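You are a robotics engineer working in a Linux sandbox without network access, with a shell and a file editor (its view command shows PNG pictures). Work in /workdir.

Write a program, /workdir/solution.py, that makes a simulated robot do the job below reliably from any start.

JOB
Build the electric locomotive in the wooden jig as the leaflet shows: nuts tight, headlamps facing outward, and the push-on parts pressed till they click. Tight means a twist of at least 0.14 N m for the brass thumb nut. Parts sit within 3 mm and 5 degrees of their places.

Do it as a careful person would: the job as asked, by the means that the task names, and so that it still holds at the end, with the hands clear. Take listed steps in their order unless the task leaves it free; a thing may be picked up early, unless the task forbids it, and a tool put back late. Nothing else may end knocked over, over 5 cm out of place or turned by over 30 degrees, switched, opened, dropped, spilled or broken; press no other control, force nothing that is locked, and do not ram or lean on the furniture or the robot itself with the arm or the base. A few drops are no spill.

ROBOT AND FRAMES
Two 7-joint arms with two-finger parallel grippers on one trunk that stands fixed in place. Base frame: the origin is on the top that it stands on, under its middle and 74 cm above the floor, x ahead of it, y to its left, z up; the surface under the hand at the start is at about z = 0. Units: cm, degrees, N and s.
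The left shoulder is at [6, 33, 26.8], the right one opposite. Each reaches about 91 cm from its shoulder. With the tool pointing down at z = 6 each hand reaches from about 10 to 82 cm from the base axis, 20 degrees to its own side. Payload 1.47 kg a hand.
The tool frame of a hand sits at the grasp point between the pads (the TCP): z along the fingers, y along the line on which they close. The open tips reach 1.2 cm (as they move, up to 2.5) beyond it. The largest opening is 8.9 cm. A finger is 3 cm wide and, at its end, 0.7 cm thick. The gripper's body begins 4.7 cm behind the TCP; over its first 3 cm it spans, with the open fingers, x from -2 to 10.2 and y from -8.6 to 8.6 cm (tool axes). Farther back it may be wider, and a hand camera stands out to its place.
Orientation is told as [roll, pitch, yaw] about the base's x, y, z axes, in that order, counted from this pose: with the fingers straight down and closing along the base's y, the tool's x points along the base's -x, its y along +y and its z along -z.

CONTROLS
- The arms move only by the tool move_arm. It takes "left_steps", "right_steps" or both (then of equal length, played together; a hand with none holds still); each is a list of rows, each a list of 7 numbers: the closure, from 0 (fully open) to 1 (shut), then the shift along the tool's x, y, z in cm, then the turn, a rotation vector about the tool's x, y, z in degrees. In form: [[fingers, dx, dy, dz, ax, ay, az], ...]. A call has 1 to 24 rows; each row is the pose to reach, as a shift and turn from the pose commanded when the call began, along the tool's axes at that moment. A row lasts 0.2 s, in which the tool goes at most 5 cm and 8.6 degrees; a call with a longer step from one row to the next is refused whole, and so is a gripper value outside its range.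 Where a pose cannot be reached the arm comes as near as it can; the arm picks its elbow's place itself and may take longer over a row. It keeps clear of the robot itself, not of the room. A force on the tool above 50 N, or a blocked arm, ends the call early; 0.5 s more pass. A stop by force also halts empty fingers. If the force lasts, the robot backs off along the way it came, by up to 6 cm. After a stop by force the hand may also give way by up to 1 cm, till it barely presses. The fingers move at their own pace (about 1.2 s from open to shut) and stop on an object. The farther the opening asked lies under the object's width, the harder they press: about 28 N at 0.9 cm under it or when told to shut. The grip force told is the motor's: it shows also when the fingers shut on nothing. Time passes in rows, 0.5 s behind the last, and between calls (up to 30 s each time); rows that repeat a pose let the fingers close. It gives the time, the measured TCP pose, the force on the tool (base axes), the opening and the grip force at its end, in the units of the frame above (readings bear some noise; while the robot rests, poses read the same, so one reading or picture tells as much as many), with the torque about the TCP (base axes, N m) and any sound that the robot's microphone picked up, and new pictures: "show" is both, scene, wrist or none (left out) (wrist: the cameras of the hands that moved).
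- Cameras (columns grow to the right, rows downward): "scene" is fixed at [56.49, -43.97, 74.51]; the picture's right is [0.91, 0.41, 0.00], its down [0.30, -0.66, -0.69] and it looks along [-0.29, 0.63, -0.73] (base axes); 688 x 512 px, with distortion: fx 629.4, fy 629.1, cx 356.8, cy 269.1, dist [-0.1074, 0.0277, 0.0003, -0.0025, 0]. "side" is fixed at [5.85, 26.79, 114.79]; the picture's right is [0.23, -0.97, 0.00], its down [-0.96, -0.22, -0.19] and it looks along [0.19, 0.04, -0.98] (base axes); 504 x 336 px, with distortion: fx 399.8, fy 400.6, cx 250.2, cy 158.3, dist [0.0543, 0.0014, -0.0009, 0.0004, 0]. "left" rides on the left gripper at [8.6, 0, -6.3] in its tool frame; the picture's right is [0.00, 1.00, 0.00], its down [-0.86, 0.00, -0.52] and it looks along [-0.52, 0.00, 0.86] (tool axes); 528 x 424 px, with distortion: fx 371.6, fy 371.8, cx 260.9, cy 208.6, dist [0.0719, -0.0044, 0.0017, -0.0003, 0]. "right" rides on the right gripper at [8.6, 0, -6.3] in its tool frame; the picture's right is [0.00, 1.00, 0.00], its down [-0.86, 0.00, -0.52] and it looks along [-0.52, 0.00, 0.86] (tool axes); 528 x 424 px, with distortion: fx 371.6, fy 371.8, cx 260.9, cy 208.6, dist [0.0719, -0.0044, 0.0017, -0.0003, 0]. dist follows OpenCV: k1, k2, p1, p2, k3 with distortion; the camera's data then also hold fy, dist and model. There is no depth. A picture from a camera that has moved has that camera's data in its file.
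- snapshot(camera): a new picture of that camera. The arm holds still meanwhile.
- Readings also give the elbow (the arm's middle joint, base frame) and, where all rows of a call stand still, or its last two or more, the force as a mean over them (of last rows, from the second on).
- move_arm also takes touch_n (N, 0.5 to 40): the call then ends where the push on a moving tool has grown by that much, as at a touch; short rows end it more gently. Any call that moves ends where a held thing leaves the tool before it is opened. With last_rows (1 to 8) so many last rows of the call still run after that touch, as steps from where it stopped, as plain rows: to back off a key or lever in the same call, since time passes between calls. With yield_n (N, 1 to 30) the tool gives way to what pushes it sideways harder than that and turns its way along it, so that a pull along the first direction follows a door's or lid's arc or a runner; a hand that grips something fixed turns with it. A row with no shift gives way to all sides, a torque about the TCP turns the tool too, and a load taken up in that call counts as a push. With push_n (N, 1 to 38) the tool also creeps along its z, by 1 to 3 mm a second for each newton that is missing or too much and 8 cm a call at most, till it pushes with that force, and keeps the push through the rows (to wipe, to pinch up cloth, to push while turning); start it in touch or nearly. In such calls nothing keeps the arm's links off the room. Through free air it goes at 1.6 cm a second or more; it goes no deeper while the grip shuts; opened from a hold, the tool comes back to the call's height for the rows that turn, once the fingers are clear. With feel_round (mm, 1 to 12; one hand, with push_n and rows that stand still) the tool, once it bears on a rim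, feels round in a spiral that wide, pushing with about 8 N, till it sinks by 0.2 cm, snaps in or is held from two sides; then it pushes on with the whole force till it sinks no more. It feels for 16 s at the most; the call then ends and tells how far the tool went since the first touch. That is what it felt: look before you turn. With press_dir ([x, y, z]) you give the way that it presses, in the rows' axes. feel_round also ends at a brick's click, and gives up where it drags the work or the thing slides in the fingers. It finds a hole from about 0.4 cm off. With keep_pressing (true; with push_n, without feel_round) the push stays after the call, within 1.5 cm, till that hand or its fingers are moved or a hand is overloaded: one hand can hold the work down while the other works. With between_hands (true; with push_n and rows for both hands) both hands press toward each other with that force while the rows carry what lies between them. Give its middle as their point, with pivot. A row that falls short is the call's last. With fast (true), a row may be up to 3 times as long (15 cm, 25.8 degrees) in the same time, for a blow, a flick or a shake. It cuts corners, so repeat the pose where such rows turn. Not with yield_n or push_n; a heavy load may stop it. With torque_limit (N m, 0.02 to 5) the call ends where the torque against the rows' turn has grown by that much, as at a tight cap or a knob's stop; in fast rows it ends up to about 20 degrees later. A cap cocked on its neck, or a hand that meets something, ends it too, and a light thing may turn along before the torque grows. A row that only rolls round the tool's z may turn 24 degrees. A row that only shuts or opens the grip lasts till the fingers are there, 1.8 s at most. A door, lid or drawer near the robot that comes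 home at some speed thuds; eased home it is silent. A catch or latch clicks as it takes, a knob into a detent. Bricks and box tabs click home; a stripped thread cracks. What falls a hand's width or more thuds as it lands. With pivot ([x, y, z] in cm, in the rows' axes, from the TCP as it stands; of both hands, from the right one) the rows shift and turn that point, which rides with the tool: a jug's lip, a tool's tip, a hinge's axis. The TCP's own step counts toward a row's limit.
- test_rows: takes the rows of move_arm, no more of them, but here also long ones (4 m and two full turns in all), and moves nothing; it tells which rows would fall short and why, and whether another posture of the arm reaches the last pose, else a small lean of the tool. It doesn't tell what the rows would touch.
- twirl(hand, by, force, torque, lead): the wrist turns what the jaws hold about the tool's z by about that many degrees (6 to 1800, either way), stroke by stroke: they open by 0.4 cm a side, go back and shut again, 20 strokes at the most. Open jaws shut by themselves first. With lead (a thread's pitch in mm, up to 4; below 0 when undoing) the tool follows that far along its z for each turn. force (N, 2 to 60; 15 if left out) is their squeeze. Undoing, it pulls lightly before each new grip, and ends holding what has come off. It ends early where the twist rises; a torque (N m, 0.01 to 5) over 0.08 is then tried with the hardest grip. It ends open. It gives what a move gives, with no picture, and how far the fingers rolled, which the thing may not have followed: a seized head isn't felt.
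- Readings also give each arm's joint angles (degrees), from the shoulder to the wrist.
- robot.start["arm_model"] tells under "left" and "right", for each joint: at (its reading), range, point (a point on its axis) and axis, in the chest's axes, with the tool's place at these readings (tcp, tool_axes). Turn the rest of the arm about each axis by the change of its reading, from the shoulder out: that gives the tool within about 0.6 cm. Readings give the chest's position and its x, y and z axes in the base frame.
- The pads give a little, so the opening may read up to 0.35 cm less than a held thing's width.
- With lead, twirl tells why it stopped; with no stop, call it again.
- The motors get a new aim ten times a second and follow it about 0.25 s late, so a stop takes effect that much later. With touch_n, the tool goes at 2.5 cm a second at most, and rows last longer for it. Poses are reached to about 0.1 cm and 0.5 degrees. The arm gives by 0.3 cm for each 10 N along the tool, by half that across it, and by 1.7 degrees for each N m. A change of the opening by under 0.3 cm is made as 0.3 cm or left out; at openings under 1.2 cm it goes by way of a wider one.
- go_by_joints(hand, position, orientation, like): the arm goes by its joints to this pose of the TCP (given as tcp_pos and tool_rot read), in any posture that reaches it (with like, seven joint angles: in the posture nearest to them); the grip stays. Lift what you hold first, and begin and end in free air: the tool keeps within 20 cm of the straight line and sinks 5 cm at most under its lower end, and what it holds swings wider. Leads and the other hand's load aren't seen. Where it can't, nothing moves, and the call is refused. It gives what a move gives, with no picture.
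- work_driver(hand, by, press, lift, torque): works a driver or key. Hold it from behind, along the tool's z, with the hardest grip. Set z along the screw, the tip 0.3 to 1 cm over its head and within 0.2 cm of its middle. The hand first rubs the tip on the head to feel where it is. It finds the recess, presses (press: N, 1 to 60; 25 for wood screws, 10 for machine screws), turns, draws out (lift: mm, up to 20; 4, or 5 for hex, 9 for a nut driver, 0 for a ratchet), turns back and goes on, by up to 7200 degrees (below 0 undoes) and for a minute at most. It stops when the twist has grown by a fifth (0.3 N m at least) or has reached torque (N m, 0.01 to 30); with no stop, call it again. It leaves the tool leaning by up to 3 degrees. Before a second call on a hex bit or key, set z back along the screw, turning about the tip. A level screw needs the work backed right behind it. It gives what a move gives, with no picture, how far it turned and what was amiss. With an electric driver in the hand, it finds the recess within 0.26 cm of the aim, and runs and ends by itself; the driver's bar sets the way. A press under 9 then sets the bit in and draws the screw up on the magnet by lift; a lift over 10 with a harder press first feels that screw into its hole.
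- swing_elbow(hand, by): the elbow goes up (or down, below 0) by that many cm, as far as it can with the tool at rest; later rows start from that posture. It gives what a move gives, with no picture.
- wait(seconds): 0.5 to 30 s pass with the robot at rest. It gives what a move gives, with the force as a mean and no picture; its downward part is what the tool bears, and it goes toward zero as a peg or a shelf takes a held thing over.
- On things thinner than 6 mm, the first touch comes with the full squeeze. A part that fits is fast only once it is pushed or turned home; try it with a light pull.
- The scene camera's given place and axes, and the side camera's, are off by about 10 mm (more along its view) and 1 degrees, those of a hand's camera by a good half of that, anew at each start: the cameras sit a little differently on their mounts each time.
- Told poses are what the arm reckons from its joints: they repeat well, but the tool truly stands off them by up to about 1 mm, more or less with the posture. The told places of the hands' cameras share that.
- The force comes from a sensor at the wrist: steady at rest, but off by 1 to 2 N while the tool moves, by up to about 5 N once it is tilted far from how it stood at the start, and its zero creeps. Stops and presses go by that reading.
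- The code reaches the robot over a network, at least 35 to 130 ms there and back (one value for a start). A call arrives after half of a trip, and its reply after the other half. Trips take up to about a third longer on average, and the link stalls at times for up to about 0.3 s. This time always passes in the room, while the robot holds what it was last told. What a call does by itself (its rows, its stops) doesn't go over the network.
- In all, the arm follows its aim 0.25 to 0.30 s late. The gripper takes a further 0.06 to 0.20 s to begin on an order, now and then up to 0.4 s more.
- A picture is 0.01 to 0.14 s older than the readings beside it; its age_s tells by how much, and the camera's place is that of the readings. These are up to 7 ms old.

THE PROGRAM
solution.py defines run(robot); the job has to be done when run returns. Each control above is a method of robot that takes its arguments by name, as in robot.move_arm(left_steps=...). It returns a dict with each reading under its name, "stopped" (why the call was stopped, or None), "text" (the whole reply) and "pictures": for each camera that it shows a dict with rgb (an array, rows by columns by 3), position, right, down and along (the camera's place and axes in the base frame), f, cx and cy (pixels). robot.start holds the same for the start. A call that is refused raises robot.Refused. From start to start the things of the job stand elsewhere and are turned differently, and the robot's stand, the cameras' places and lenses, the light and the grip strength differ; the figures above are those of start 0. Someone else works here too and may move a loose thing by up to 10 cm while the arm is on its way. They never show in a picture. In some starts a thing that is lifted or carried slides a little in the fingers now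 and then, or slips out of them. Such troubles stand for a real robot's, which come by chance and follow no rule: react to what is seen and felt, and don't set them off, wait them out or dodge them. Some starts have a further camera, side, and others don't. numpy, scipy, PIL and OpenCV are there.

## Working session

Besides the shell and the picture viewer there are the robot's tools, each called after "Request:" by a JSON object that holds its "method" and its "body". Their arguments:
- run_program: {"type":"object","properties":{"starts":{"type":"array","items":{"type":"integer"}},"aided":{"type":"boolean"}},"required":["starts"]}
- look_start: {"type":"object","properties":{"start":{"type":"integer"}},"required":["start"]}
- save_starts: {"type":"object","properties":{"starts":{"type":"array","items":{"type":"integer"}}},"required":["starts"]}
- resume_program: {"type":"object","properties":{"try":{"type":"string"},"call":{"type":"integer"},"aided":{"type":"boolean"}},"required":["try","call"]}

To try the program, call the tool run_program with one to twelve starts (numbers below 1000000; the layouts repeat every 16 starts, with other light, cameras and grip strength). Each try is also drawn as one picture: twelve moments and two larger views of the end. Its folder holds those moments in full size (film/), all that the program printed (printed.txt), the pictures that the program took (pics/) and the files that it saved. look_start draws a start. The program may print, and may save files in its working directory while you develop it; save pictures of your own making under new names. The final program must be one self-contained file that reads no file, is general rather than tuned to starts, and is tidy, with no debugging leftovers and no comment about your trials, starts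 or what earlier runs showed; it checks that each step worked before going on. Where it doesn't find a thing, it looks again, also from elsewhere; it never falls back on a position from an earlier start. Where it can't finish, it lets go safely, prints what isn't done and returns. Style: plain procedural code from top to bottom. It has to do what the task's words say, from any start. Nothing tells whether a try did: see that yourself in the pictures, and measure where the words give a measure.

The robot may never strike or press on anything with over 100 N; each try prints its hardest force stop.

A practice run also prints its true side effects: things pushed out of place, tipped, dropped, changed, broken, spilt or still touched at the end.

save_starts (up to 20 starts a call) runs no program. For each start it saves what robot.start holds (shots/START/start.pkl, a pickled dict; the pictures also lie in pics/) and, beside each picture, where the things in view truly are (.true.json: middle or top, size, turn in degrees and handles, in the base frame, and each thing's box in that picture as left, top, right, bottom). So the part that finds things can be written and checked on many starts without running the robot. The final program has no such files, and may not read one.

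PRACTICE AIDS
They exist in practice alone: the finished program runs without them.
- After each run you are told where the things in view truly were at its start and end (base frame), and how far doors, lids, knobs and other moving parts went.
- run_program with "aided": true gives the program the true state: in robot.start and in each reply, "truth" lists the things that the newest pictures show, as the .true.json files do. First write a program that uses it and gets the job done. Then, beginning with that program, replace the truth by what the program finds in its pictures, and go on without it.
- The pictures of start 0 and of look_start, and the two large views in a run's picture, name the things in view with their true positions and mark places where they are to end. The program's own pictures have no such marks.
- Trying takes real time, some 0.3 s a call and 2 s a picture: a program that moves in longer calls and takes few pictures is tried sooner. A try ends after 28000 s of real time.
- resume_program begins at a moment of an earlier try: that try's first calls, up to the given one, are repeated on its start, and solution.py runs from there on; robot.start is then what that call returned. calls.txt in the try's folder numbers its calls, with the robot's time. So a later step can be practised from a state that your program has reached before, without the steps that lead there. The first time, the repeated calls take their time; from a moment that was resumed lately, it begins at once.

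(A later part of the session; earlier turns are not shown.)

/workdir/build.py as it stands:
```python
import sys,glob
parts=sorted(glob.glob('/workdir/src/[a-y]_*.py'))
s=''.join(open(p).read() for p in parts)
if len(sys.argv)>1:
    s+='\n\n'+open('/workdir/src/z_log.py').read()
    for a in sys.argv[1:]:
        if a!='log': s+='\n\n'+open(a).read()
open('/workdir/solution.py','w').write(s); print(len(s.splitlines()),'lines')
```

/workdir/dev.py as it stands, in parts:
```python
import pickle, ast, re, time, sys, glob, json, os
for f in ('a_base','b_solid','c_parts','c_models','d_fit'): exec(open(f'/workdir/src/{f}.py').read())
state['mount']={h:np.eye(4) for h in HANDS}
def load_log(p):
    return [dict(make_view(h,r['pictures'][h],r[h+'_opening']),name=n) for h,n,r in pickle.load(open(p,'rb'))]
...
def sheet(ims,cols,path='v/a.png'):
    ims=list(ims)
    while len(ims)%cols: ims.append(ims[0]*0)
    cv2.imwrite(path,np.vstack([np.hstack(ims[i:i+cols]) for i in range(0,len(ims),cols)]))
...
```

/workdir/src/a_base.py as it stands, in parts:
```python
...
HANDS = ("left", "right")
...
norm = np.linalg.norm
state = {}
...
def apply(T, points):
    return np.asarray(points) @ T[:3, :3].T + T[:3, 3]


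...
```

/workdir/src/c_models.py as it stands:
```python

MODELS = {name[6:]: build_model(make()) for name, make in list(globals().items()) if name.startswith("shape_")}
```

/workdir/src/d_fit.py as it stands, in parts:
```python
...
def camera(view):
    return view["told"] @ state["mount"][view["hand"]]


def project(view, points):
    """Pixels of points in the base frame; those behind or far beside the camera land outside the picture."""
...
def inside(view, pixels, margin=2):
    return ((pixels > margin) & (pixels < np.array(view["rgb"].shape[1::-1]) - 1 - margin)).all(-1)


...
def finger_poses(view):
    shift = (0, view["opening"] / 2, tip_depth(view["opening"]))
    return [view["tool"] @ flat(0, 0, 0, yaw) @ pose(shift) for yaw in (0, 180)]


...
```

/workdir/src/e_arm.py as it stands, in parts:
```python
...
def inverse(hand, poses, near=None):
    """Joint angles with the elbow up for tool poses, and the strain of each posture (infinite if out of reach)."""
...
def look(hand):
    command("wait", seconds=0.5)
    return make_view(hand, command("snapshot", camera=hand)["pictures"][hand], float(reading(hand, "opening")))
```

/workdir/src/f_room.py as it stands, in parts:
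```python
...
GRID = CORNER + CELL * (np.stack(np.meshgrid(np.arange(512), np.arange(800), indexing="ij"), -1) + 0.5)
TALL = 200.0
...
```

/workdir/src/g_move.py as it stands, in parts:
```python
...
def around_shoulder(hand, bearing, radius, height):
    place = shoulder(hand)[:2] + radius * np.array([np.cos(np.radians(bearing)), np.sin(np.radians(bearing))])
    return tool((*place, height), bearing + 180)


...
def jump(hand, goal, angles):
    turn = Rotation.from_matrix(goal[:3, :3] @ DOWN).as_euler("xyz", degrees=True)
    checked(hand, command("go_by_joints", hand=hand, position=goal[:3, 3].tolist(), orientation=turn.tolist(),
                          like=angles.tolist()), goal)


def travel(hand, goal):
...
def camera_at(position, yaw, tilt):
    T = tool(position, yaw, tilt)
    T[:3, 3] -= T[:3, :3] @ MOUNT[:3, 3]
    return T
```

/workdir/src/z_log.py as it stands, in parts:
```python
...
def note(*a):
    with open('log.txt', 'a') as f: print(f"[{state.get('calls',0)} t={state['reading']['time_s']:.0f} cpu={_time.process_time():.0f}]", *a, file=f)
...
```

View /workdir/v/a.png

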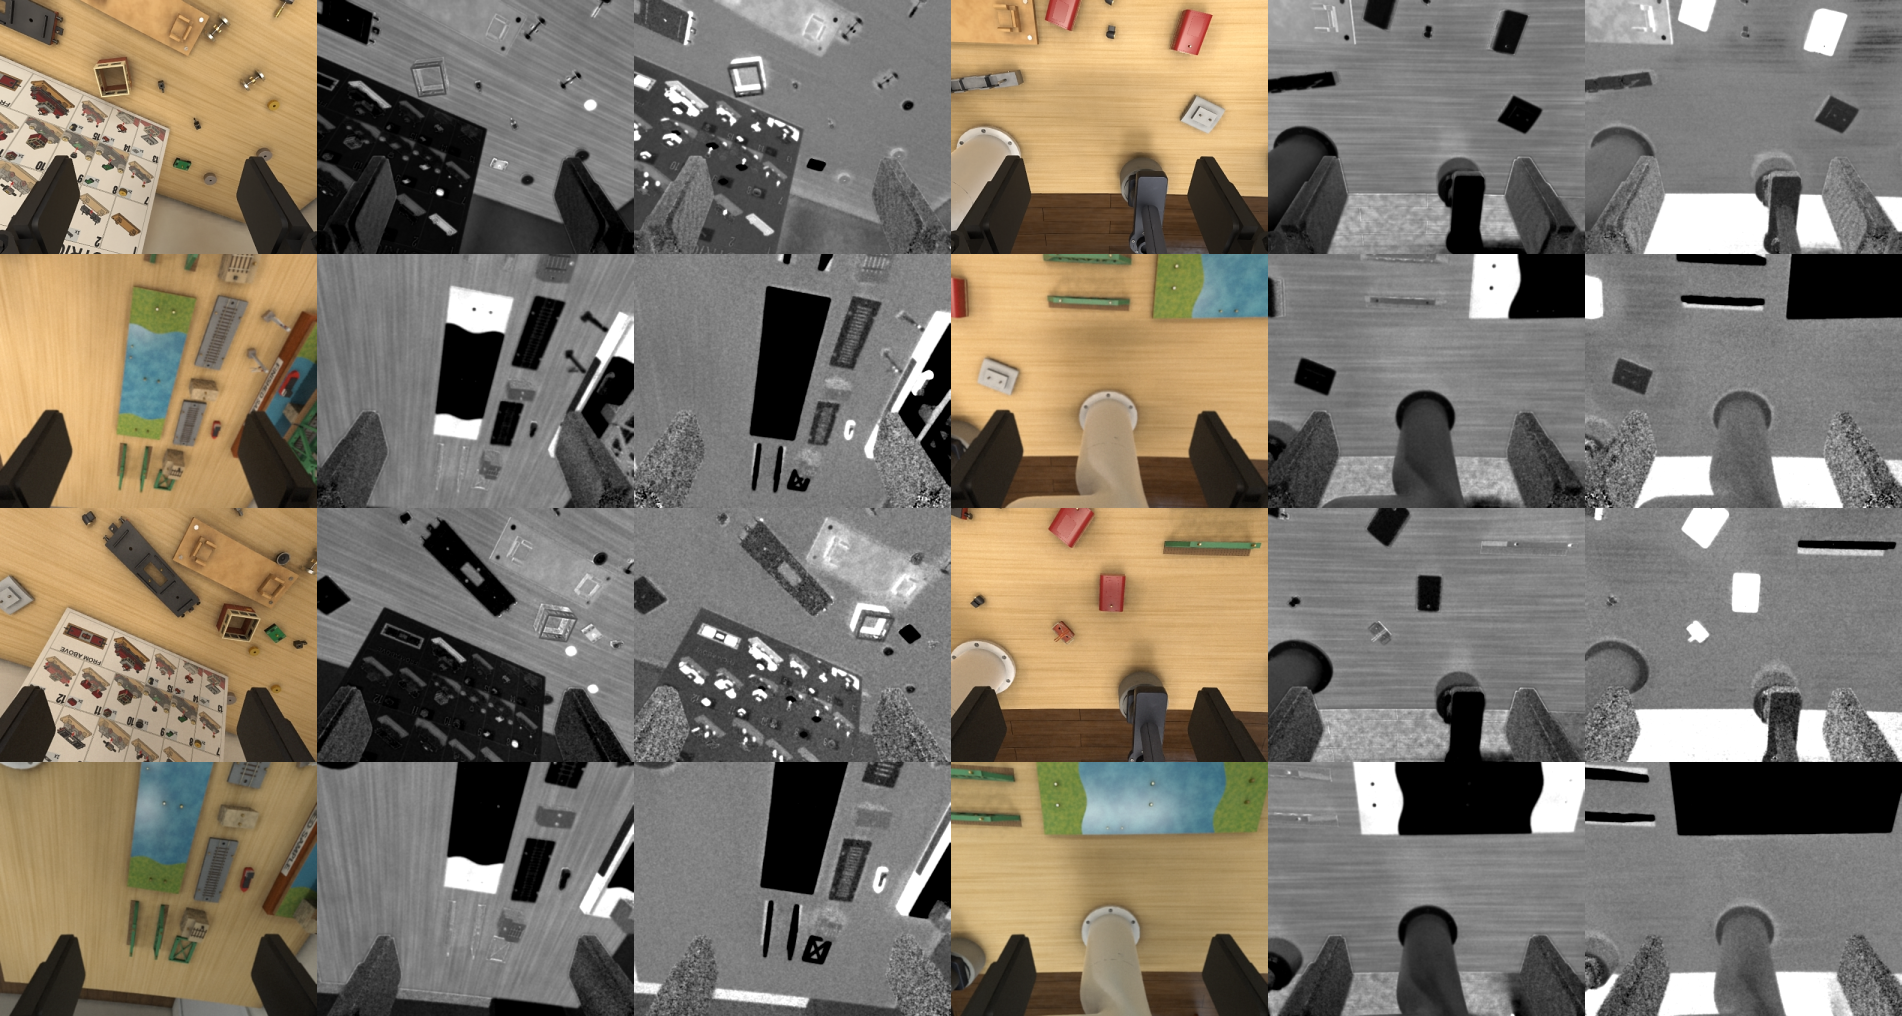

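```bash
cd /workdir && cat > src/h_map.py <<'EOF'


# ---------------------------------------------------------------- telling the table from what stands on it

def tints(view):
    """The picture as logarithms of brightness, yellowness and redness."""
    logs = np.log(cv2.GaussianBlur(view["rgb"].astype(np.float32), (0, 0), 0.7) + 4)
    return cv2.transform(logs, np.array([[0, 1, 0], [0, 1, -1], [1, -1.3, 0.3]], np.float32))


def learn_wood(views):
    """The commonest yellowish tint in one camera's pictures."""
    found = np.vstack([tints(view)[:280:4, ::4].reshape(-1, 3) for view in views])
    found = found[(found[:, 1] > 0.24) & (found[:, 0] > 4.0)]
    middle = np.median(found, 0)
    for width in (3, 2, 1, 1, 1):
        middle = np.median(found[(np.abs(found - middle) < np.array([0.5, 0.06, 0.02]) * width).all(1)], 0)
    return middle


def finger_mask(view):
    mask = np.zeros(view["rgb"].shape[:2], np.uint8)
    for T in finger_poses(view):
        for corners in MODELS["finger"]["corners"]:
            cv2.fillConvexPoly(mask, cv2.convexHull(project(view, apply(T, corners)).astype(np.int32)), 1)
    return cv2.dilate(mask, np.ones((9, 9), np.uint8)) > 0


def colours(view):
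    """Tints as differences from the table's, with its light and shade taken out; also marks the bare table."""
    if "colours" not in view:
        found = tints(view) - state["wood"][view["hand"]].astype(np.float32)
        light, yellow, red = cv2.split(found)
        glare = np.clip(view["rgb"][..., 0] - np.float32(215), 0, None) / 40
        alike = (np.abs(yellow) < 0.1 + 0.04 * glare) & (red < 0.033) & (red > -0.04 - 0.06 * glare)
        weight = (alike & (light > -0.8)).astype(np.float32)
        total, count = (cv2.GaussianBlur(cv2.resize(a, None, fx=0.25, fy=0.25, interpolation=cv2.INTER_AREA), (0, 0), 5)
                        for a in (weight * light, weight))
        found[..., 0] -= cv2.resize((total - 0.001) / (count + 0.01), light.shape[::-1])
        view["fingers"] = finger_mask(view)
        view["table"] = alike & (found[..., 0] > -0.42) & (found[..., 0] < 0.25) & ~view["fingers"]
        view["colours"] = found
    return view["colours"]


def tally(views, points):
    """In how many views each point is seen, and in how many the bare table is seen in line with it."""
    seen, bare = np.zeros((2,) + points.shape[:-1], np.uint8)
    for view in views:
        colours(view)
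        pixels = project(view, points)
        shown = inside(view, pixels) & (norm(points - camera(view)[:3, 3], axis=-1) < 85)
        column, row = np.rint(pixels[shown]).astype(int).T
        seen[shown] += ~view["fingers"][row, column]
        bare[shown] += view["table"][row, column]
    return seen, bare
EOF
sed -i "s/for f in ('a_base','b_solid','c_parts','c_models','d_fit'): exec(open(f'\/workdir\/src\/{f}.py').read())/for f in sorted(glob.glob('\/workdir\/src\/[a-y]_*.py')): exec(compile(open(f).read(),f,'exec'))/" dev.py
cat > t2.py <<'EOF'
from dev import *
ims=[]
for s in (0,1,4,9):
    V=load_log(f'runs/005_start{s}/log.pkl')
    state['wood']={h:learn_wood([v for v in V if v['hand']==h]) for h in HANDS}; print(state['wood'])
    t=time.time(); G=np.dstack([GRID[::2,::2],np.zeros((256,400))]); seen,bare=tally(V,G); print(time.time()-t)
    im=np.dstack([(seen>0)*90+0*bare,(bare>0)*(120+130*bare.astype(float)/np.maximum(seen,1)),(bare>0)*(120+130*bare.astype(float)/np.maximum(seen,1))]).astype(np.uint8)
    ims.append(cv2.resize(im[::-1,::-1],None,fx=2,fy=2,interpolation=0))
sheet(ims,2)
EOF
python t2.py
```

```text
{'left': array([5.123277  , 0.3880663 , 0.08254862], dtype=float32), 'right': array([5.1228514 , 0.39874458, 0.09858131], dtype=float32)}Traceback (most recent call last):
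  File "/workdir/t2.py", line 6, in <module>
    t=time.time(); G=np.dstack([GRID[::2,::2],np.zeros((256,400))]); seen,bare=tally(V,G); print(time.time()-t)
                                                                               ~~~~~^^^^^
  File "/workdir/src/h_map.py", line 50, in tally
    colours(view)
    ~~~~~~~^^^^^^
  File "/workdir/src/h_map.py", line 40, in colours
    view["fingers"] = finger_mask(view)
                      ~~~~~~~~~~~^^^^^^
  File "/workdir/src/h_map.py", line 24, in finger_mask
    for corners in MODELS["finger"]["corners"]:
                   ~~~~~~^^^^^^^^^^
KeyError: 'finger'
```

View /workdir/v/a.png

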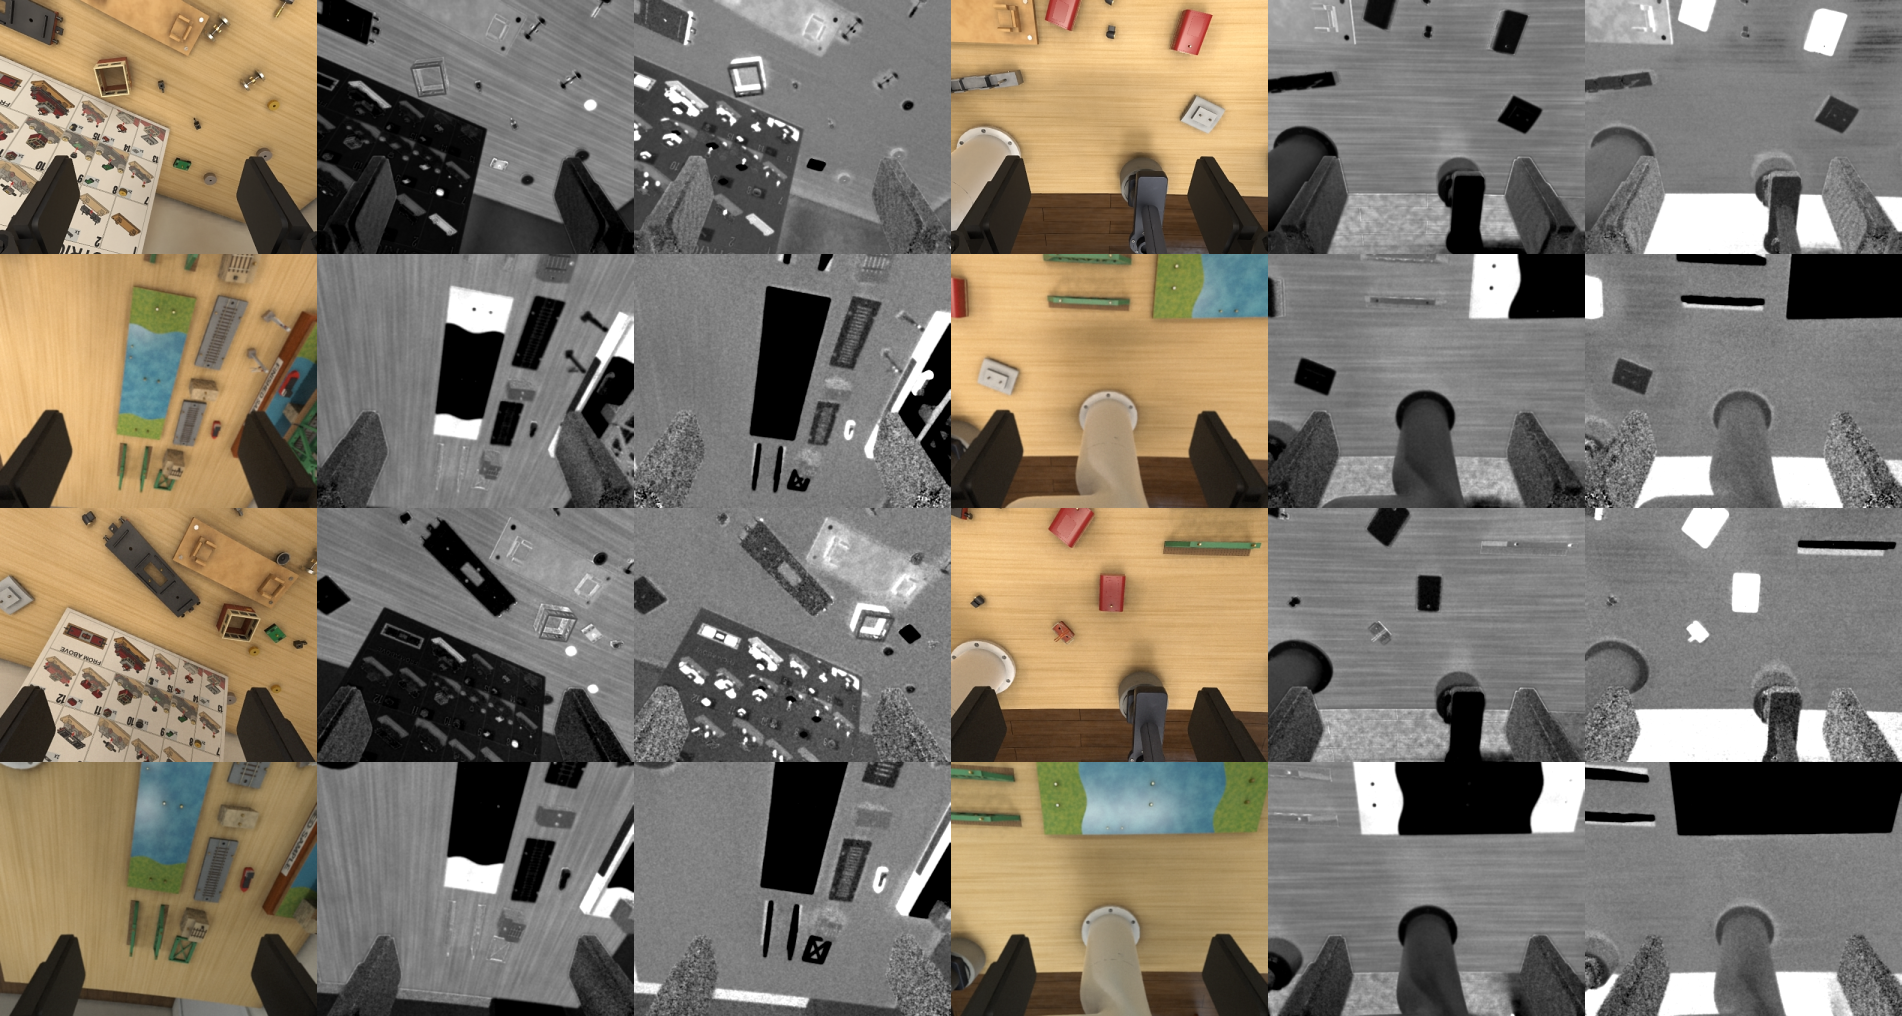

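```bash
cd /workdir && cat src/c_models.py >> src/c_parts.py && rm src/c_models.py && sed -i '2i if os.path.exists("/workdir/v/a.png"): os.remove("/workdir/v/a.png")' dev.py && head -4 dev.py && python t2.py
```

```text
import pickle, ast, re, time, sys, glob, json, os
if os.path.exists("/workdir/v/a.png"): os.remove("/workdir/v/a.png")
for f in sorted(glob.glob('/workdir/src/[a-y]_*.py')): exec(compile(open(f).read(),f,'exec'))
state['mount']={h:np.eye(4) for h in HANDS}
{'left': array([5.123277  , 0.3880663 , 0.08254862], dtype=float32), 'right': array([5.1228514 , 0.39874458, 0.09858131], dtype=float32)}
0.5623090267181396
{'left': array([5.0702276 , 0.38663006, 0.06868839], dtype=float32), 'right': array([5.098392  , 0.3444805 , 0.05612707], dtype=float32)}
0.49959850311279297
{'left': array([5.0151515 , 0.42233562, 0.09221601], dtype=float32), 'right': array([5.0983434 , 0.386271  , 0.08115959], dtype=float32)}
0.5268430709838867
{'left': array([5.115225  , 0.40134048, 0.09622192], dtype=float32), 'right': array([4.983161  , 0.3707509 , 0.04734921], dtype=float32)}
0.43657612800598145
```

View /workdir/v/a.png

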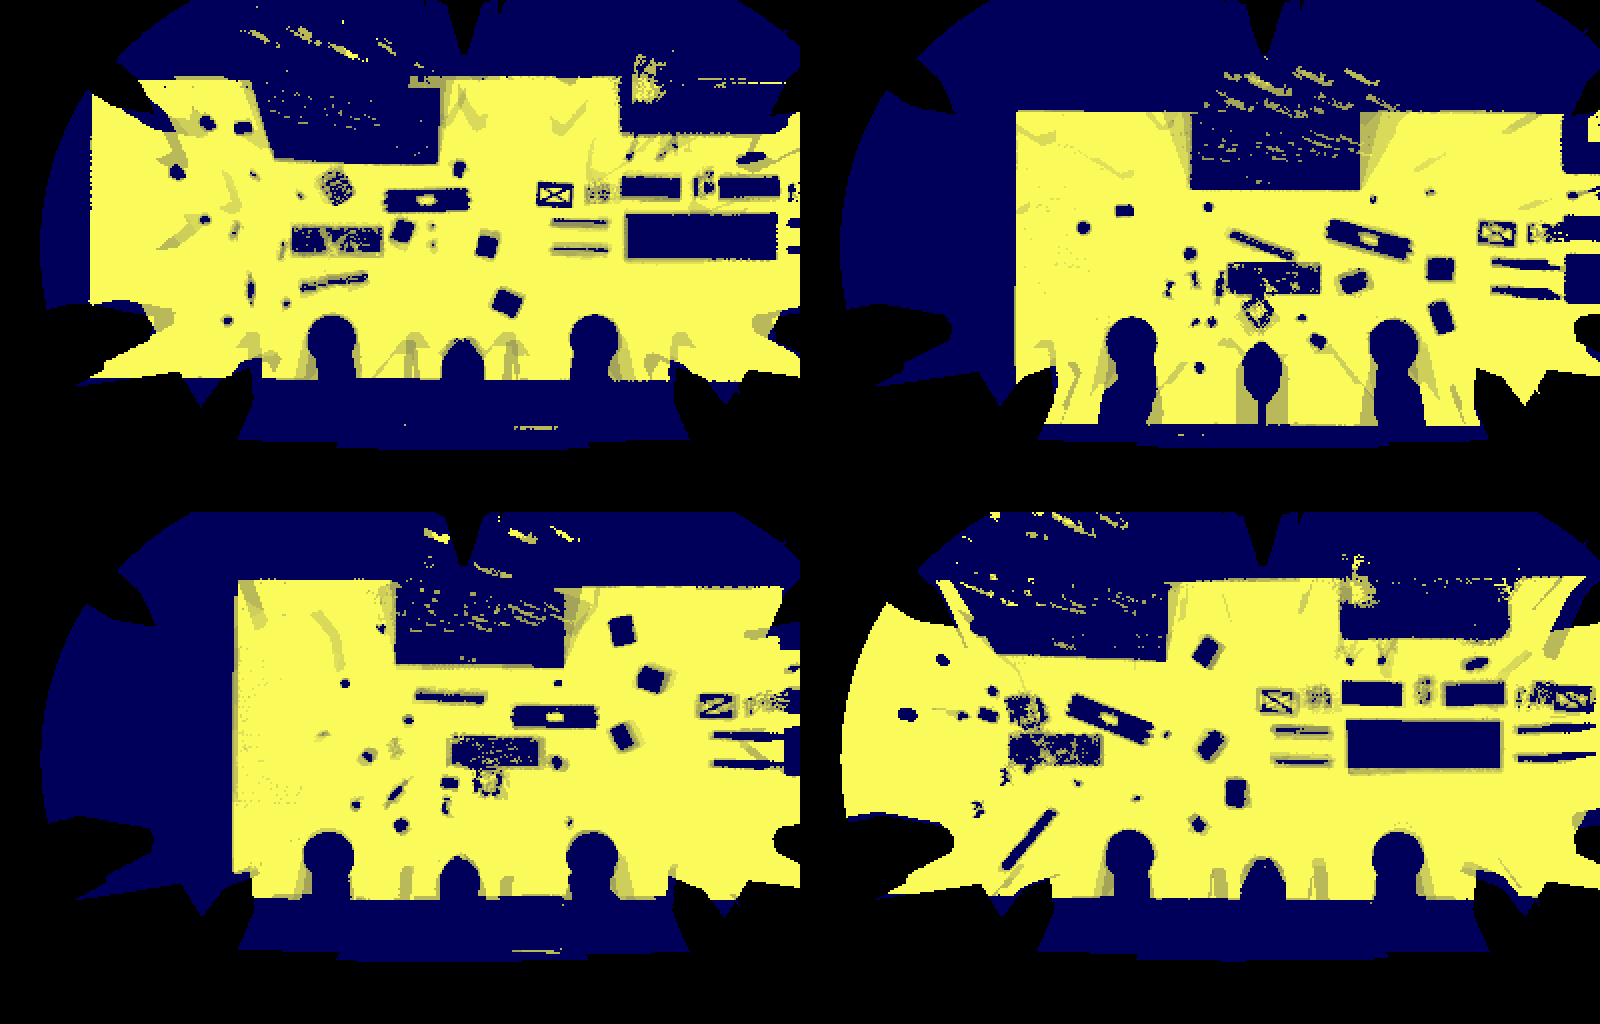

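```bash
cd /workdir && cat >> src/h_map.py <<'EOF'


FLOOR = np.dstack([GRID, np.zeros(GRID.shape[:2])])[::2, ::2]


def find_walls(views):
    """How far ahead and to the left the table is known to reach."""
    bare = cv2.morphologyEx((tally(views, FLOOR)[1] > 0).astype(np.uint8), cv2.MORPH_OPEN, np.ones((9, 9), np.uint8))
    _, labels, facts, _ = cv2.connectedComponentsWithStats(bare)
    top = labels == 1 + facts[1:, cv2.CC_STAT_AREA].argmax()
    return FLOOR[top.sum(1) > 24, 0, 0].max() - 0.5, FLOOR[0, top.sum(0) > 24, 1].max() - 0.5


def fixtures(far, left):
    """A height map of the walls and of the robot's post."""
    return np.float32(TALL) * ((GRID[..., 0] > far) | (GRID[..., 1] > left) | (norm(GRID, axis=-1) < 5.5))
EOF
cat > x_survey.py <<'EOF'
LOOKOUTS = {"left": [(33, 33, 180, 5), (34, 4, 140, 8), (50, 4, 150, 30), (52, 34, 180, 30), (33, 36, 70, 10),
                     (46, 56, 215, 25), (22, 66, 245, 15), (50, 76, 225, 30), (20, 86, 255, 28)],
            "right": [(33, -33, 180, 5), (30, -8, 210, 8), (50, -4, 210, 30), (52, -34, 180, 30), (42, -54, 150, 22)]}
def run(robot):
    state.update(robot=robot, reading=robot.start, arms=robot.start["arm_model"], chest=np.array(robot.start["chest position"]),
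                 closure=dict.fromkeys(HANDS, 0.0), held=dict.fromkeys(HANDS), things=[], mount={h: np.eye(4) for h in HANDS}, wood={})
    state['clutter'] = fixtures(60, 56)
    for hand in HANDS:
        T = around_shoulder(hand, 0, 33, 33); jump(hand, T, inverse(hand, T)[0][0])
    views=[]
    for hand in HANDS:
        for k,(x, y, yaw, tilt) in enumerate(LOOKOUTS[hand]):
            try:
                travel(hand, camera_at((x, y, 42), yaw, tilt)); views.append(look(hand))
            except Trouble as e: note(hand, x, y, e)
            if k==4:
                state['wood'][hand]=learn_wood([v for v in views if v['hand']==hand])
                w=find_walls(views); note('walls',w); state['clutter']=fixtures(w[0]-1,w[1]-1)
        if hand=='left': travel(hand, around_shoulder(hand, 10, 30, 36))
EOF
python build.py x_survey.py; cd /tmp/w; python t2.py | tail -22
```

```text
906 lines
left [39. 33. 33.] [  0. -29.   0. 127.   0.  82.   0.]
right [ 39. -33.  33.] [  0. -29.   0. 127.  -0.  82.   0.]
left [25. 33. 35.] [ -0. -61.   0. 142.   0.  95.  -0.]
left [28.  9. 35.] [ 48. -36.   0. 132.  -1.  77.   8.]
left [46.  6. 32.] [ 34. -20.   0. 133.  -4.  37.   7.]
left [48. 34. 32.] [ -2. -34.  -0. 144.   1.  40.  -2.]
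left [36. 43. 34.] [ -24.  -27.   -0.  122.    7.   91. -135.]Traceback (most recent call last):
  File "/tmp/w/t2.py", line 10, in <module>
    t=time.time(); run(Fake()); print(time.time()-t)
                   ~~~^^^^^^^^
  File "<string>", line 905, in run
  File "<string>", line 852, in find_walls
    return umr_maximum(a, axis, None, out, keepdims, initial, where)
ValueError: zero-size array to reduction operation maximum which has no identity
```

```bash
cd /workdir && python - <<'EOF'
s=open('src/h_map.py').read()
s=s.replace('''    _, labels, facts, _ = cv2.connectedComponentsWithStats(bare)
    top = labels == 1 + facts[1:, cv2.CC_STAT_AREA].argmax()
    return FLOOR[top.sum(1) > 24, 0, 0].max() - 0.5, FLOOR[0, top.sum(0) > 24, 1].max() - 0.5''','''    labels = cv2.connectedComponents(bare)[1]
    top = labels == np.bincount(labels.ravel(), bare.ravel()).argmax()
    return FLOOR[top.sum(1) > 24, 0, 0].max(initial=55) - 0.5, FLOOR[0, top.sum(0) > 24, 1].max(initial=50) - 0.5''')
open('src/h_map.py','w').write(s)
EOF
python build.py x_survey.py; cd /tmp/w; python t2.py | tail -3
```

```text
906 lines
left [46.  6. 32.] [ 34. -20.   0. 133.  -4.  37.   7.]
left [48. 34. 32.] [ -2. -34.  -0. 144.   1.  40.  -2.]
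left [36. 43. 34.] [ -24.  -27.   -0.  122.    7.   91. -135.]Traceback (most recent call last):
  File "/tmp/w/t2.py", line 10, in <module>
    t=time.time(); run(Fake()); print(time.time()-t)
                   ~~~^^^^^^^^
  File "<string>", line 906, in run
  File "<string>", line 769, in travel
Trouble: the left arm has no clear way
```

Request:
{"method": "run_program", "body": {"starts": [0,1,2,3,4,5,6,7]}}

```text
start 0: the program ran to its end; ended at 54 s after 42 calls; force stops 0; side effects: none; picture: runs/010_start0/film.png
truly, at the start (base frame, cm): cast chassis block middle [21.3, 32.6, 2.8], turned -82.0 degrees; red driving wheelset middle [29.3, 45.8, 1.4], turned -105.0 degrees; red driving wheelset middle [34.4, 57.9, 1.4], turned -113.0 degrees; twin-worm motor middle [19.1, 53.9, 1.0], turned 3.0 degrees; black footplate middle [42.7, 9.2, 1.1], turned 91.0 degrees; round ballast disc middle [62.4, 65.9, 0.7], turned -16.0 degrees; round ballast disc middle [49.2, 73.4, 0.7], turned 44.0 degrees; locomotive cab middle [45.4, 32.0, 2.6], turned 32.0 degrees; red bonnet middle [30.3, -6.0, 2.0], turned 168.0 degrees; red bonnet middle [34.2, 15.3, 2.0], turned -21.0 degrees; hook coupling middle [43.9, 41.9, 0.8], turned 41.0 degrees; hook coupling middle [48.5, 53.3, 0.8], turned -127.0 degrees; brass thumb nut middle [10.7, 59.7, 0.6], turned -17.0 degrees; brass thumb nut middle [37.2, 66.0, 0.6], turned 40.0 degrees; green decoder board middle [61.2, 56.5, 0.9], turned 7.0 degrees; small loudspeaker middle [15.7, 44.7, 0.7], turned -2.0 degrees
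truly, at the end (base frame, cm): cast chassis block middle [21.3, 32.6, 2.8], turned -82.0 degrees; red driving wheelset middle [29.3, 45.8, 1.4], turned -105.0 degrees; red driving wheelset middle [34.4, 57.9, 1.4], turned -113.0 degrees; twin-worm motor middle [19.1, 53.9, 1.0], turned 3.0 degrees; black footplate middle [42.7, 9.2, 1.1], turned 91.0 degrees; round ballast disc middle [62.4, 65.9, 0.7], turned -16.0 degrees; round ballast disc middle [49.2, 73.4, 0.7], turned 44.0 degrees; locomotive cab middle [45.4, 32.0, 2.6], turned 32.0 degrees; red bonnet middle [30.3, -6.0, 2.0], turned 168.0 degrees; red bonnet middle [34.2, 15.3, 2.0], turned -21.0 degrees; hook coupling middle [43.9, 41.9, 0.8], turned 41.0 degrees; hook coupling middle [48.5, 53.3, 0.8], turned -127.0 degrees; brass thumb nut middle [10.7, 59.7, 0.6], turned -17.0 degrees; brass thumb nut middle [37.2, 66.0, 0.6], turned 40.0 degrees; green decoder board middle [61.2, 56.5, 0.9], turned 7.0 degrees; small loudspeaker middle [15.7, 44.7, 0.7], turned -2.0 degrees

start 1: the program ran to its end; ended at 46 s after 36 calls; force stops 0; side effects: none; picture: runs/010_start1/film.png
truly, at the start (base frame, cm): cast chassis block middle [30.4, 0.0, 2.8], turned -111.0 degrees; red driving wheelset middle [21.7, 16.8, 1.4], turned -74.0 degrees; red driving wheelset middle [19.6, 23.5, 1.4], turned -105.0 degrees; twin-worm motor middle [19.8, 10.6, 1.0], turned 171.0 degrees; black footplate middle [32.2, -26.5, 1.1], turned -105.0 degrees; round ballast disc middle [35.0, 44.9, 0.7], turned 159.0 degrees; round ballast disc middle [28.3, 18.1, 0.7], turned 54.0 degrees; locomotive cab middle [14.1, 1.0, 2.6], turned 125.0 degrees; red bonnet middle [21.6, -22.8, 2.0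], turned 108.0 degrees; red bonnet middle [13.6, -44.6, 2.0], turned -161.0 degrees; hook coupling middle [12.2, -9.7, 0.8], turned 97.0 degrees; hook coupling middle [10.7, 16.9, 0.8], turned 136.0 degrees; brass thumb nut middle [11.1, 12.5, 0.6], turned 86.0 degrees; brass thumb nut middle [40.4, 13.7, 0.6], turned -41.0 degrees; green decoder board middle [39.4, 34.8, 0.9], turned -174.0 degrees; small loudspeaker middle [-0.1, 15.9, 0.7], turned 30.0 degrees
truly, at the end (base frame, cm): cast chassis block middle [30.4, 0.0, 2.8], turned -111.0 degrees; red driving wheelset middle [21.7, 16.8, 1.4], turned -74.0 degrees; red driving wheelset middle [19.6, 23.5, 1.4], turned -105.0 degrees; twin-worm motor middle [19.8, 10.6, 1.0], turned 171.0 degrees; black footplate middle [32.2, -26.5, 1.1], turned -105.0 degrees; round ballast disc middle [35.0, 44.9, 0.7], turned 159.0 degrees; round ballast disc middle [28.3, 18.1, 0.7], turned 54.0 degrees; locomotive cab middle [14.1, 1.0, 2.6], turned 125.0 degrees; red bonnet middle [21.6, -22.8, 2.0], turned 108.0 degrees; red bonnet middle [13.6, -44.6, 2.0], turned -161.0 degrees; hook coupling middle [12.2, -9.7, 0.8], turned 97.0 degrees; hook coupling middle [10.7, 16.9, 0.8], turned 136.0 degrees; brass thumb nut middle [11.1, 12.5, 0.6], turned 86.0 degrees; brass thumb nut middle [40.4, 13.7, 0.6], turned -41.0 degrees; green decoder board middle [39.4, 34.8, 0.9], turned -174.0 degrees; small loudspeaker middle [-0.1, 15.9, 0.7], turned 30.0 degrees

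start 2: the program ran to its end; ended at 53 s after 42 calls; force stops 0; side effects: none; picture: runs/010_start2/film.png
truly, at the start (base frame, cm): cast chassis block middle [38.8, 43.6, 2.8], turned 112.0 degrees; red driving wheelset middle [30.6, 49.8, 1.4], turned -77.0 degrees; red driving wheelset middle [23.7, 50.6, 1.4], turned -89.0 degrees; twin-worm motor middle [11.0, 51.3, 1.0], turned 88.0 degrees; black footplate middle [43.1, 18.1, 1.1], turned -96.0 degrees; round ballast disc middle [13.7, 61.3, 0.7], turned 42.0 degrees; round ballast disc middle [47.0, 46.2, 0.7], turned 86.0 degrees; locomotive cab middle [23.3, 32.3, 2.6], turned 110.0 degrees; red bonnet middle [33.1, 16.7, 2.0], turned 131.0 degrees; red bonnet middle [25.7, 3.7, 2.0], turned -122.0 degrees; hook coupling middle [25.8, 38.6, 0.8], turned -168.0 degrees; hook coupling middle [28.0, 44.6, 0.8], turned -44.0 degrees; brass thumb nut middle [47.3, 53.7, 0.6], turned 20.0 degrees; brass thumb nut middle [50.9, 73.6, 0.6], turned 46.0 degrees; green decoder board middle [26.5, 59.8, 0.9], turned -105.0 degrees; small loudspeaker middle [47.3, 64.8, 0.7], turned -87.0 degrees
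truly, at the end (base frame, cm): cast chassis block middle [38.8, 43.6, 2.8], turned 112.0 degrees; red driving wheelset middle [30.6, 49.8, 1.4], turned -77.0 degrees; red driving wheelset middle [23.7, 50.6, 1.4], turned -89.0 degrees; twin-worm motor middle [11.0, 51.3, 1.0], turned 88.0 degrees; black footplate middle [43.1, 18.1, 1.1], turned -96.0 degrees; round ballast disc middle [13.7, 61.3, 0.7], turned 42.0 degrees; round ballast disc middle [47.0, 46.2, 0.7], turned 86.0 degrees; locomotive cab middle [23.3, 32.3, 2.6], turned 110.0 degrees; red bonnet middle [33.1, 16.7, 2.0], turned 131.0 degrees; red bonnet middle [25.7, 3.7, 2.0], turned -122.0 degrees; hook coupling middle [25.8, 38.6, 0.8], turned -168.0 degrees; hook coupling middle [28.0, 44.6, 0.8], turned -44.0 degrees; brass thumb nut middle [47.3, 53.7, 0.6], turned 20.0 degrees; brass thumb nut middle [50.9, 73.6, 0.6], turned 46.0 degrees; green decoder board middle [26.5, 59.8, 0.9], turned -105.0 degrees; small loudspeaker middle [47.3, 64.8, 0.7], turned -87.0 degrees

start 3: the program ran to its end; ended at 49 s after 36 calls; force stops 0; side effects: none; picture: runs/010_start3/film.png
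truly, at the start (base frame, cm): cast chassis block middle [42.7, 8.0, 2.8], turned 81.0 degrees; red driving wheelset middle [20.0, 9.3, 1.4], turned -109.0 degrees; red driving wheelset middle [28.6, 22.1, 1.4], turned -89.0 degrees; twin-worm motor middle [37.6, 23.2, 1.0], turned 43.0 degrees; black footplate middle [39.6, -21.8, 1.1], turned -177.0 degrees; round ballast disc middle [63.3, 25.6, 0.7], turned 21.0 degrees; round ballast disc middle [12.7, 21.4, 0.7], turned -141.0 degrees; locomotive cab middle [17.1, -23.7, 2.6], turned -148.0 degrees; red bonnet middle [37.7, -41.6, 2.0], turned -116.0 degrees; red bonnet middle [58.1, -33.7, 2.0], turned -138.0 degrees; hook coupling middle [26.7, -12.2, 0.8], turned -109.0 degrees; hook coupling middle [24.8, 15.4, 0.8], turned -169.0 degrees; brass thumb nut middle [34.7, 34.2, 0.6], turned -139.0 degrees; brass thumb nut middle [34.0, 14.5, 0.6], turned -13.0 degrees; green decoder board middle [22.0, 34.2, 0.9], turned 148.0 degrees; small loudspeaker middle [50.6, 1.7, 0.7], turned -85.0 degrees
truly, at the end (base frame, cm): cast chassis block middle [42.7, 8.0, 2.8], turned 81.0 degrees; red driving wheelset middle [20.0, 9.3, 1.4], turned -109.0 degrees; red driving wheelset middle [28.6, 22.1, 1.4], turned -89.0 degrees; twin-worm motor middle [37.6, 23.2, 1.0], turned 43.0 degrees; black footplate middle [39.6, -21.8, 1.1], turned -177.0 degrees; round ballast disc middle [63.3, 25.6, 0.7], turned 21.0 degrees; round ballast disc middle [12.7, 21.4, 0.7], turned -141.0 degrees; locomotive cab middle [17.1, -23.7, 2.6], turned -148.0 degrees; red bonnet middle [37.7, -41.6, 2.0], turned -116.0 degrees; red bonnet middle [58.1, -33.7, 2.0], turned -138.0 degrees; hook coupling middle [26.7, -12.2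, 0.8], turned -109.0 degrees; hook coupling middle [24.8, 15.4, 0.8], turned -169.0 degrees; brass thumb nut middle [34.7, 34.2, 0.6], turned -139.0 degrees; brass thumb nut middle [34.0, 14.5, 0.6], turned -13.0 degrees; green decoder board middle [22.0, 34.2, 0.9], turned 148.0 degrees; small loudspeaker middle [50.6, 1.7, 0.7], turned -85.0 degrees

start 4: the program ran to its end; ended at 46 s after 33 calls; force stops 0; side effects: none; picture: runs/010_start4/film.png
truly, at the start (base frame, cm): cast chassis block middle [45.0, 4.0, 2.8], turned -93.0 degrees; red driving wheelset middle [18.8, 3.5, 1.4], turned -98.0 degrees; red driving wheelset middle [32.6, 17.1, 1.4], turned -70.0 degrees; twin-worm motor middle [21.8, 16.1, 1.0], turned 142.0 degrees; black footplate middle [40.8, -22.2, 1.1], turned -89.0 degrees; round ballast disc middle [30.5, 23.9, 0.7], turned 97.0 degrees; round ballast disc middle [13.8, 14.7, 0.7], turned 69.0 degrees; locomotive cab middle [24.6, -7.0, 2.6], turned 80.0 degrees; red bonnet middle [50.2, -46.6, 2.0], turned -110.0 degrees; red bonnet middle [35.8, -39.6, 2.0], turned -152.0 degrees; hook coupling middle [62.0, 21.6, 0.8], turned 61.0 degrees; hook coupling middle [35.4, 35.5, 0.8], turned 109.0 degrees; brass thumb nut middle [18.8, 26.3, 0.6], turned -41.0 degrees; brass thumb nut middle [39.3, 14.5, 0.6], turned 153.0 degrees; green decoder board middle [24.4, 2.6, 0.9], turned 169.0 degrees; grey cab roof middle [62.6, -39.1, 1.4], turned -167.0 degrees
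truly, at the end (base frame, cm): cast chassis block middle [45.0, 4.0, 2.8], turned -93.0 degrees; red driving wheelset middle [18.8, 3.5, 1.4], turned -98.0 degrees; red driving wheelset middle [32.6, 17.1, 1.4], turned -70.0 degrees; twin-worm motor middle [21.8, 16.1, 1.0], turned 142.0 degrees; black footplate middle [40.8, -22.2, 1.1], turned -89.0 degrees; round ballast disc middle [30.5, 23.9, 0.7], turned 97.0 degrees; round ballast disc middle [13.8, 14.7, 0.7], turned 69.0 degrees; locomotive cab middle [24.6, -7.0, 2.6], turned 80.0 degrees; red bonnet middle [50.2, -46.6, 2.0], turned -110.0 degrees; red bonnet middle [35.8, -39.6, 2.0], turned -152.0 degrees; hook coupling middle [62.0, 21.6, 0.8], turned 61.0 degrees; hook coupling middle [35.4, 35.5, 0.8], turned 109.0 degrees; brass thumb nut middle [18.8, 26.3, 0.6], turned -41.0 degrees; brass thumb nut middle [39.3, 14.5, 0.6], turned 153.0 degrees; green decoder board middle [24.4, 2.6, 0.9], turned 169.0 degrees; small loudspeaker middle [48.0, 30.1, 0.7], turned 22.0 degrees

start 5: the program ran to its end; ended at 52 s after 39 calls; force stops 0; side effects: none; picture: runs/010_start5/film.png
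truly, at the start (base frame, cm): cast chassis block middle [40.4, 29.5, 2.8], turned -83.0 degrees; red driving wheelset middle [36.8, 16.0, 1.4], turned -66.0 degrees; red driving wheelset middle [17.3, 35.4, 1.4], turned -125.0 degrees; twin-worm motor middle [19.1, -0.5, 1.0], turned 112.0 degrees; black footplate middle [40.4, -5.3, 1.1], turned -85.0 degrees; round ballast disc middle [51.4, 45.0, 0.7], turned 52.0 degrees; round ballast disc middle [5.6, 43.8, 0.7], turned 169.0 degrees; locomotive cab middle [38.0, -37.3, 2.6], turned 159.0 degrees; red bonnet middle [15.8, -23.9, 2.0], turned 21.0 degrees; red bonnet middle [31.2, -9.5, 2.0], turned -39.0 degrees; hook coupling middle [29.6, 28.7, 0.8], turned -61.0 degrees; hook coupling middle [25.4, 39.2, 0.8], turned -132.0 degrees; brass thumb nut middle [26.7, 34.0, 0.6], turned -10.0 degrees; brass thumb nut middle [32.3, 49.1, 0.6], turned -79.0 degrees; green decoder board middle [20.0, 41.9, 0.9], turned -9.0 degrees; small loudspeaker middle [17.9, 9.9, 0.7], turned -154.0 degrees
truly, at the end (base frame, cm): cast chassis block middle [40.4, 29.5, 2.8], turned -83.0 degrees; red driving wheelset middle [36.8, 16.0, 1.4], turned -66.0 degrees; red driving wheelset middle [17.3, 35.4, 1.4], turned -125.0 degrees; twin-worm motor middle [19.1, -0.5, 1.0], turned 112.0 degrees; black footplate middle [40.4, -5.3, 1.1], turned -85.0 degrees; round ballast disc middle [51.4, 45.0, 0.7], turned 52.0 degrees; round ballast disc middle [5.6, 43.8, 0.7], turned 169.0 degrees; locomotive cab middle [38.0, -37.3, 2.6], turned 159.0 degrees; red bonnet middle [15.8, -23.9, 2.0], turned 21.0 degrees; red bonnet middle [31.2, -9.5, 2.0], turned -39.0 degrees; hook coupling middle [29.6, 28.7, 0.8], turned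 -61.0 degrees; hook coupling middle [25.4, 39.2, 0.8], turned -132.0 degrees; brass thumb nut middle [26.7, 34.0, 0.6], turned -10.0 degrees; brass thumb nut middle [32.3, 49.1, 0.6], turned -79.0 degrees; green decoder board middle [20.0, 41.9, 0.9], turned -9.0 degrees; small loudspeaker middle [17.9, 9.9, 0.7], turned -154.0 degrees

start 6: the program ran to its end; ended at 50 s after 36 calls; force stops 0; side effects: none; picture: runs/010_start6/film.png
truly, at the start (base frame, cm): cast chassis block middle [43.6, 21.0, 2.8], turned 173.0 degrees; red driving wheelset middle [41.4, 11.7, 1.4], turned -120.0 degrees; red driving wheelset middle [26.9, 27.0, 1.4], turned -108.0 degrees; twin-worm motor middle [61.4, 23.2, 1.0], turned 172.0 degrees; black footplate middle [25.7, -12.3, 1.1], turned 175.0 degrees; round ballast disc middle [17.2, 30.9, 0.7], turned 69.0 degrees; round ballast disc middle [13.8, 10.6, 0.7], turned -22.0 degrees; locomotive cab middle [36.6, -42.7, 2.6], turned 139.0 degrees; red bonnet middle [26.3, -27.8, 2.0], turned -79.0 degrees; red bonnet middle [35.1, -23.8, 2.0], turned 33.0 degrees; hook coupling middle [27.1, -4.3, 0.8], turned 79.0 degrees; hook coupling middle [27.7, 16.6, 0.8], turned 160.0 degrees; brass thumb nut middle [57.3, 29.6, 0.6], turned -24.0 degrees; brass thumb nut middle [27.5, 34.4, 0.6], turned 45.0 degrees; green decoder board middle [37.7, 50.3, 0.9], turned -39.0 degrees; small loudspeaker middle [41.0, 37.6, 0.7], turned -69.0 degrees
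truly, at the end (base frame, cm): cast chassis block middle [43.6, 21.0, 2.8], turned 173.0 degrees; red driving wheelset middle [41.4, 11.7, 1.4], turned -120.0 degrees; red driving wheelset middle [26.9, 27.0, 1.4], turned -108.0 degrees; black footplate middle [25.7, -12.3, 1.1], turned 175.0 degrees; round ballast disc middle [17.2, 30.9, 0.7], turned 69.0 degrees; round ballast disc middle [13.8, 10.6, 0.7], turned -22.0 degrees; locomotive cab middle [36.6, -42.7, 2.6], turned 139.0 degrees; red bonnet middle [26.3, -27.8, 2.0], turned -79.0 degrees; red bonnet middle [35.1, -23.8, 2.0], turned 33.0 degrees; hook coupling middle [27.1, -4.3, 0.8], turned 79.0 degrees; hook coupling middle [27.7, 16.6, 0.8], turned 160.0 degrees; brass thumb nut middle [57.3, 29.6, 0.6], turned -24.0 degrees; brass thumb nut middle [27.5, 34.4, 0.6], turned 45.0 degrees; green decoder board middle [37.7, 50.3, 0.9], turned -39.0 degrees; small loudspeaker middle [41.0, 37.6, 0.7], turned -69.0 degrees; grey cab roof middle [55.6, -33.2, 1.4], turned 136.0 degrees

start 7: the program ran to its end; ended at 48 s after 33 calls; force stops 0; side effects: none; picture: runs/010_start7/film.png
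truly, at the start (base frame, cm): cast chassis block middle [47.7, 7.4, 2.8], turned -74.0 degrees; red driving wheelset middle [30.8, 6.0, 1.4], turned -71.0 degrees; red driving wheelset middle [21.1, 17.6, 1.4], turned -104.0 degrees; twin-worm motor middle [37.6, 11.2, 1.0], turned -108.0 degrees; black footplate middle [47.6, -18.1, 1.1], turned -82.0 degrees; round ballast disc middle [14.7, 24.3, 0.7], turned -65.0 degrees; round ballast disc middle [37.0, 25.9, 0.7], turned 146.0 degrees; locomotive cab middle [25.5, -41.1, 2.6], turned 72.0 degrees; red bonnet middle [36.3, -23.4, 2.0], turned 115.0 degrees; red bonnet middle [52.1, -39.5, 2.0], turned 111.0 degrees; hook coupling middle [37.2, -9.0, 0.8], turned 32.0 degrees; hook coupling middle [47.3, 22.1, 0.8], turned 111.0 degrees; brass thumb nut middle [23.2, 2.6, 0.6], turned 107.0 degrees; brass thumb nut middle [37.1, 19.1, 0.6], turned -4.0 degrees; green decoder board middle [50.1, 30.2, 0.9], turned 149.0 degrees; small loudspeaker middle [28.3, 16.3, 0.7], turned -141.0 degrees
truly, at the end (base frame, cm): cast chassis block middle [47.7, 7.4, 2.8], turned -74.0 degrees; red driving wheelset middle [30.8, 6.0, 1.4], turned -71.0 degrees; red driving wheelset middle [21.1, 17.6, 1.4], turned -104.0 degrees; twin-worm motor middle [37.6, 11.2, 1.0], turned -108.0 degrees; black footplate middle [47.6, -18.1, 1.1], turned -82.0 degrees; round ballast disc middle [14.7, 24.3, 0.7], turned -65.0 degrees; round ballast disc middle [37.0, 25.9, 0.7], turned 146.0 degrees; locomotive cab middle [25.5, -41.1, 2.6], turned 72.0 degrees; red bonnet middle [36.3, -23.4, 2.0], turned 115.0 degrees; red bonnet middle [52.1, -39.5, 2.0], turned 111.0 degrees; hook coupling middle [37.2, -9.0, 0.8], turned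 32.0 degrees; hook coupling middle [47.3, 22.1, 0.8], turned 111.0 degrees; brass thumb nut middle [23.2, 2.6, 0.6], turned 107.0 degrees; brass thumb nut middle [37.1, 19.1, 0.6], turned -4.0 degrees; green decoder board middle [50.1, 30.2, 0.9], turned 149.0 degrees; small loudspeaker middle [28.3, 16.3, 0.7], turned -141.0 degrees
```

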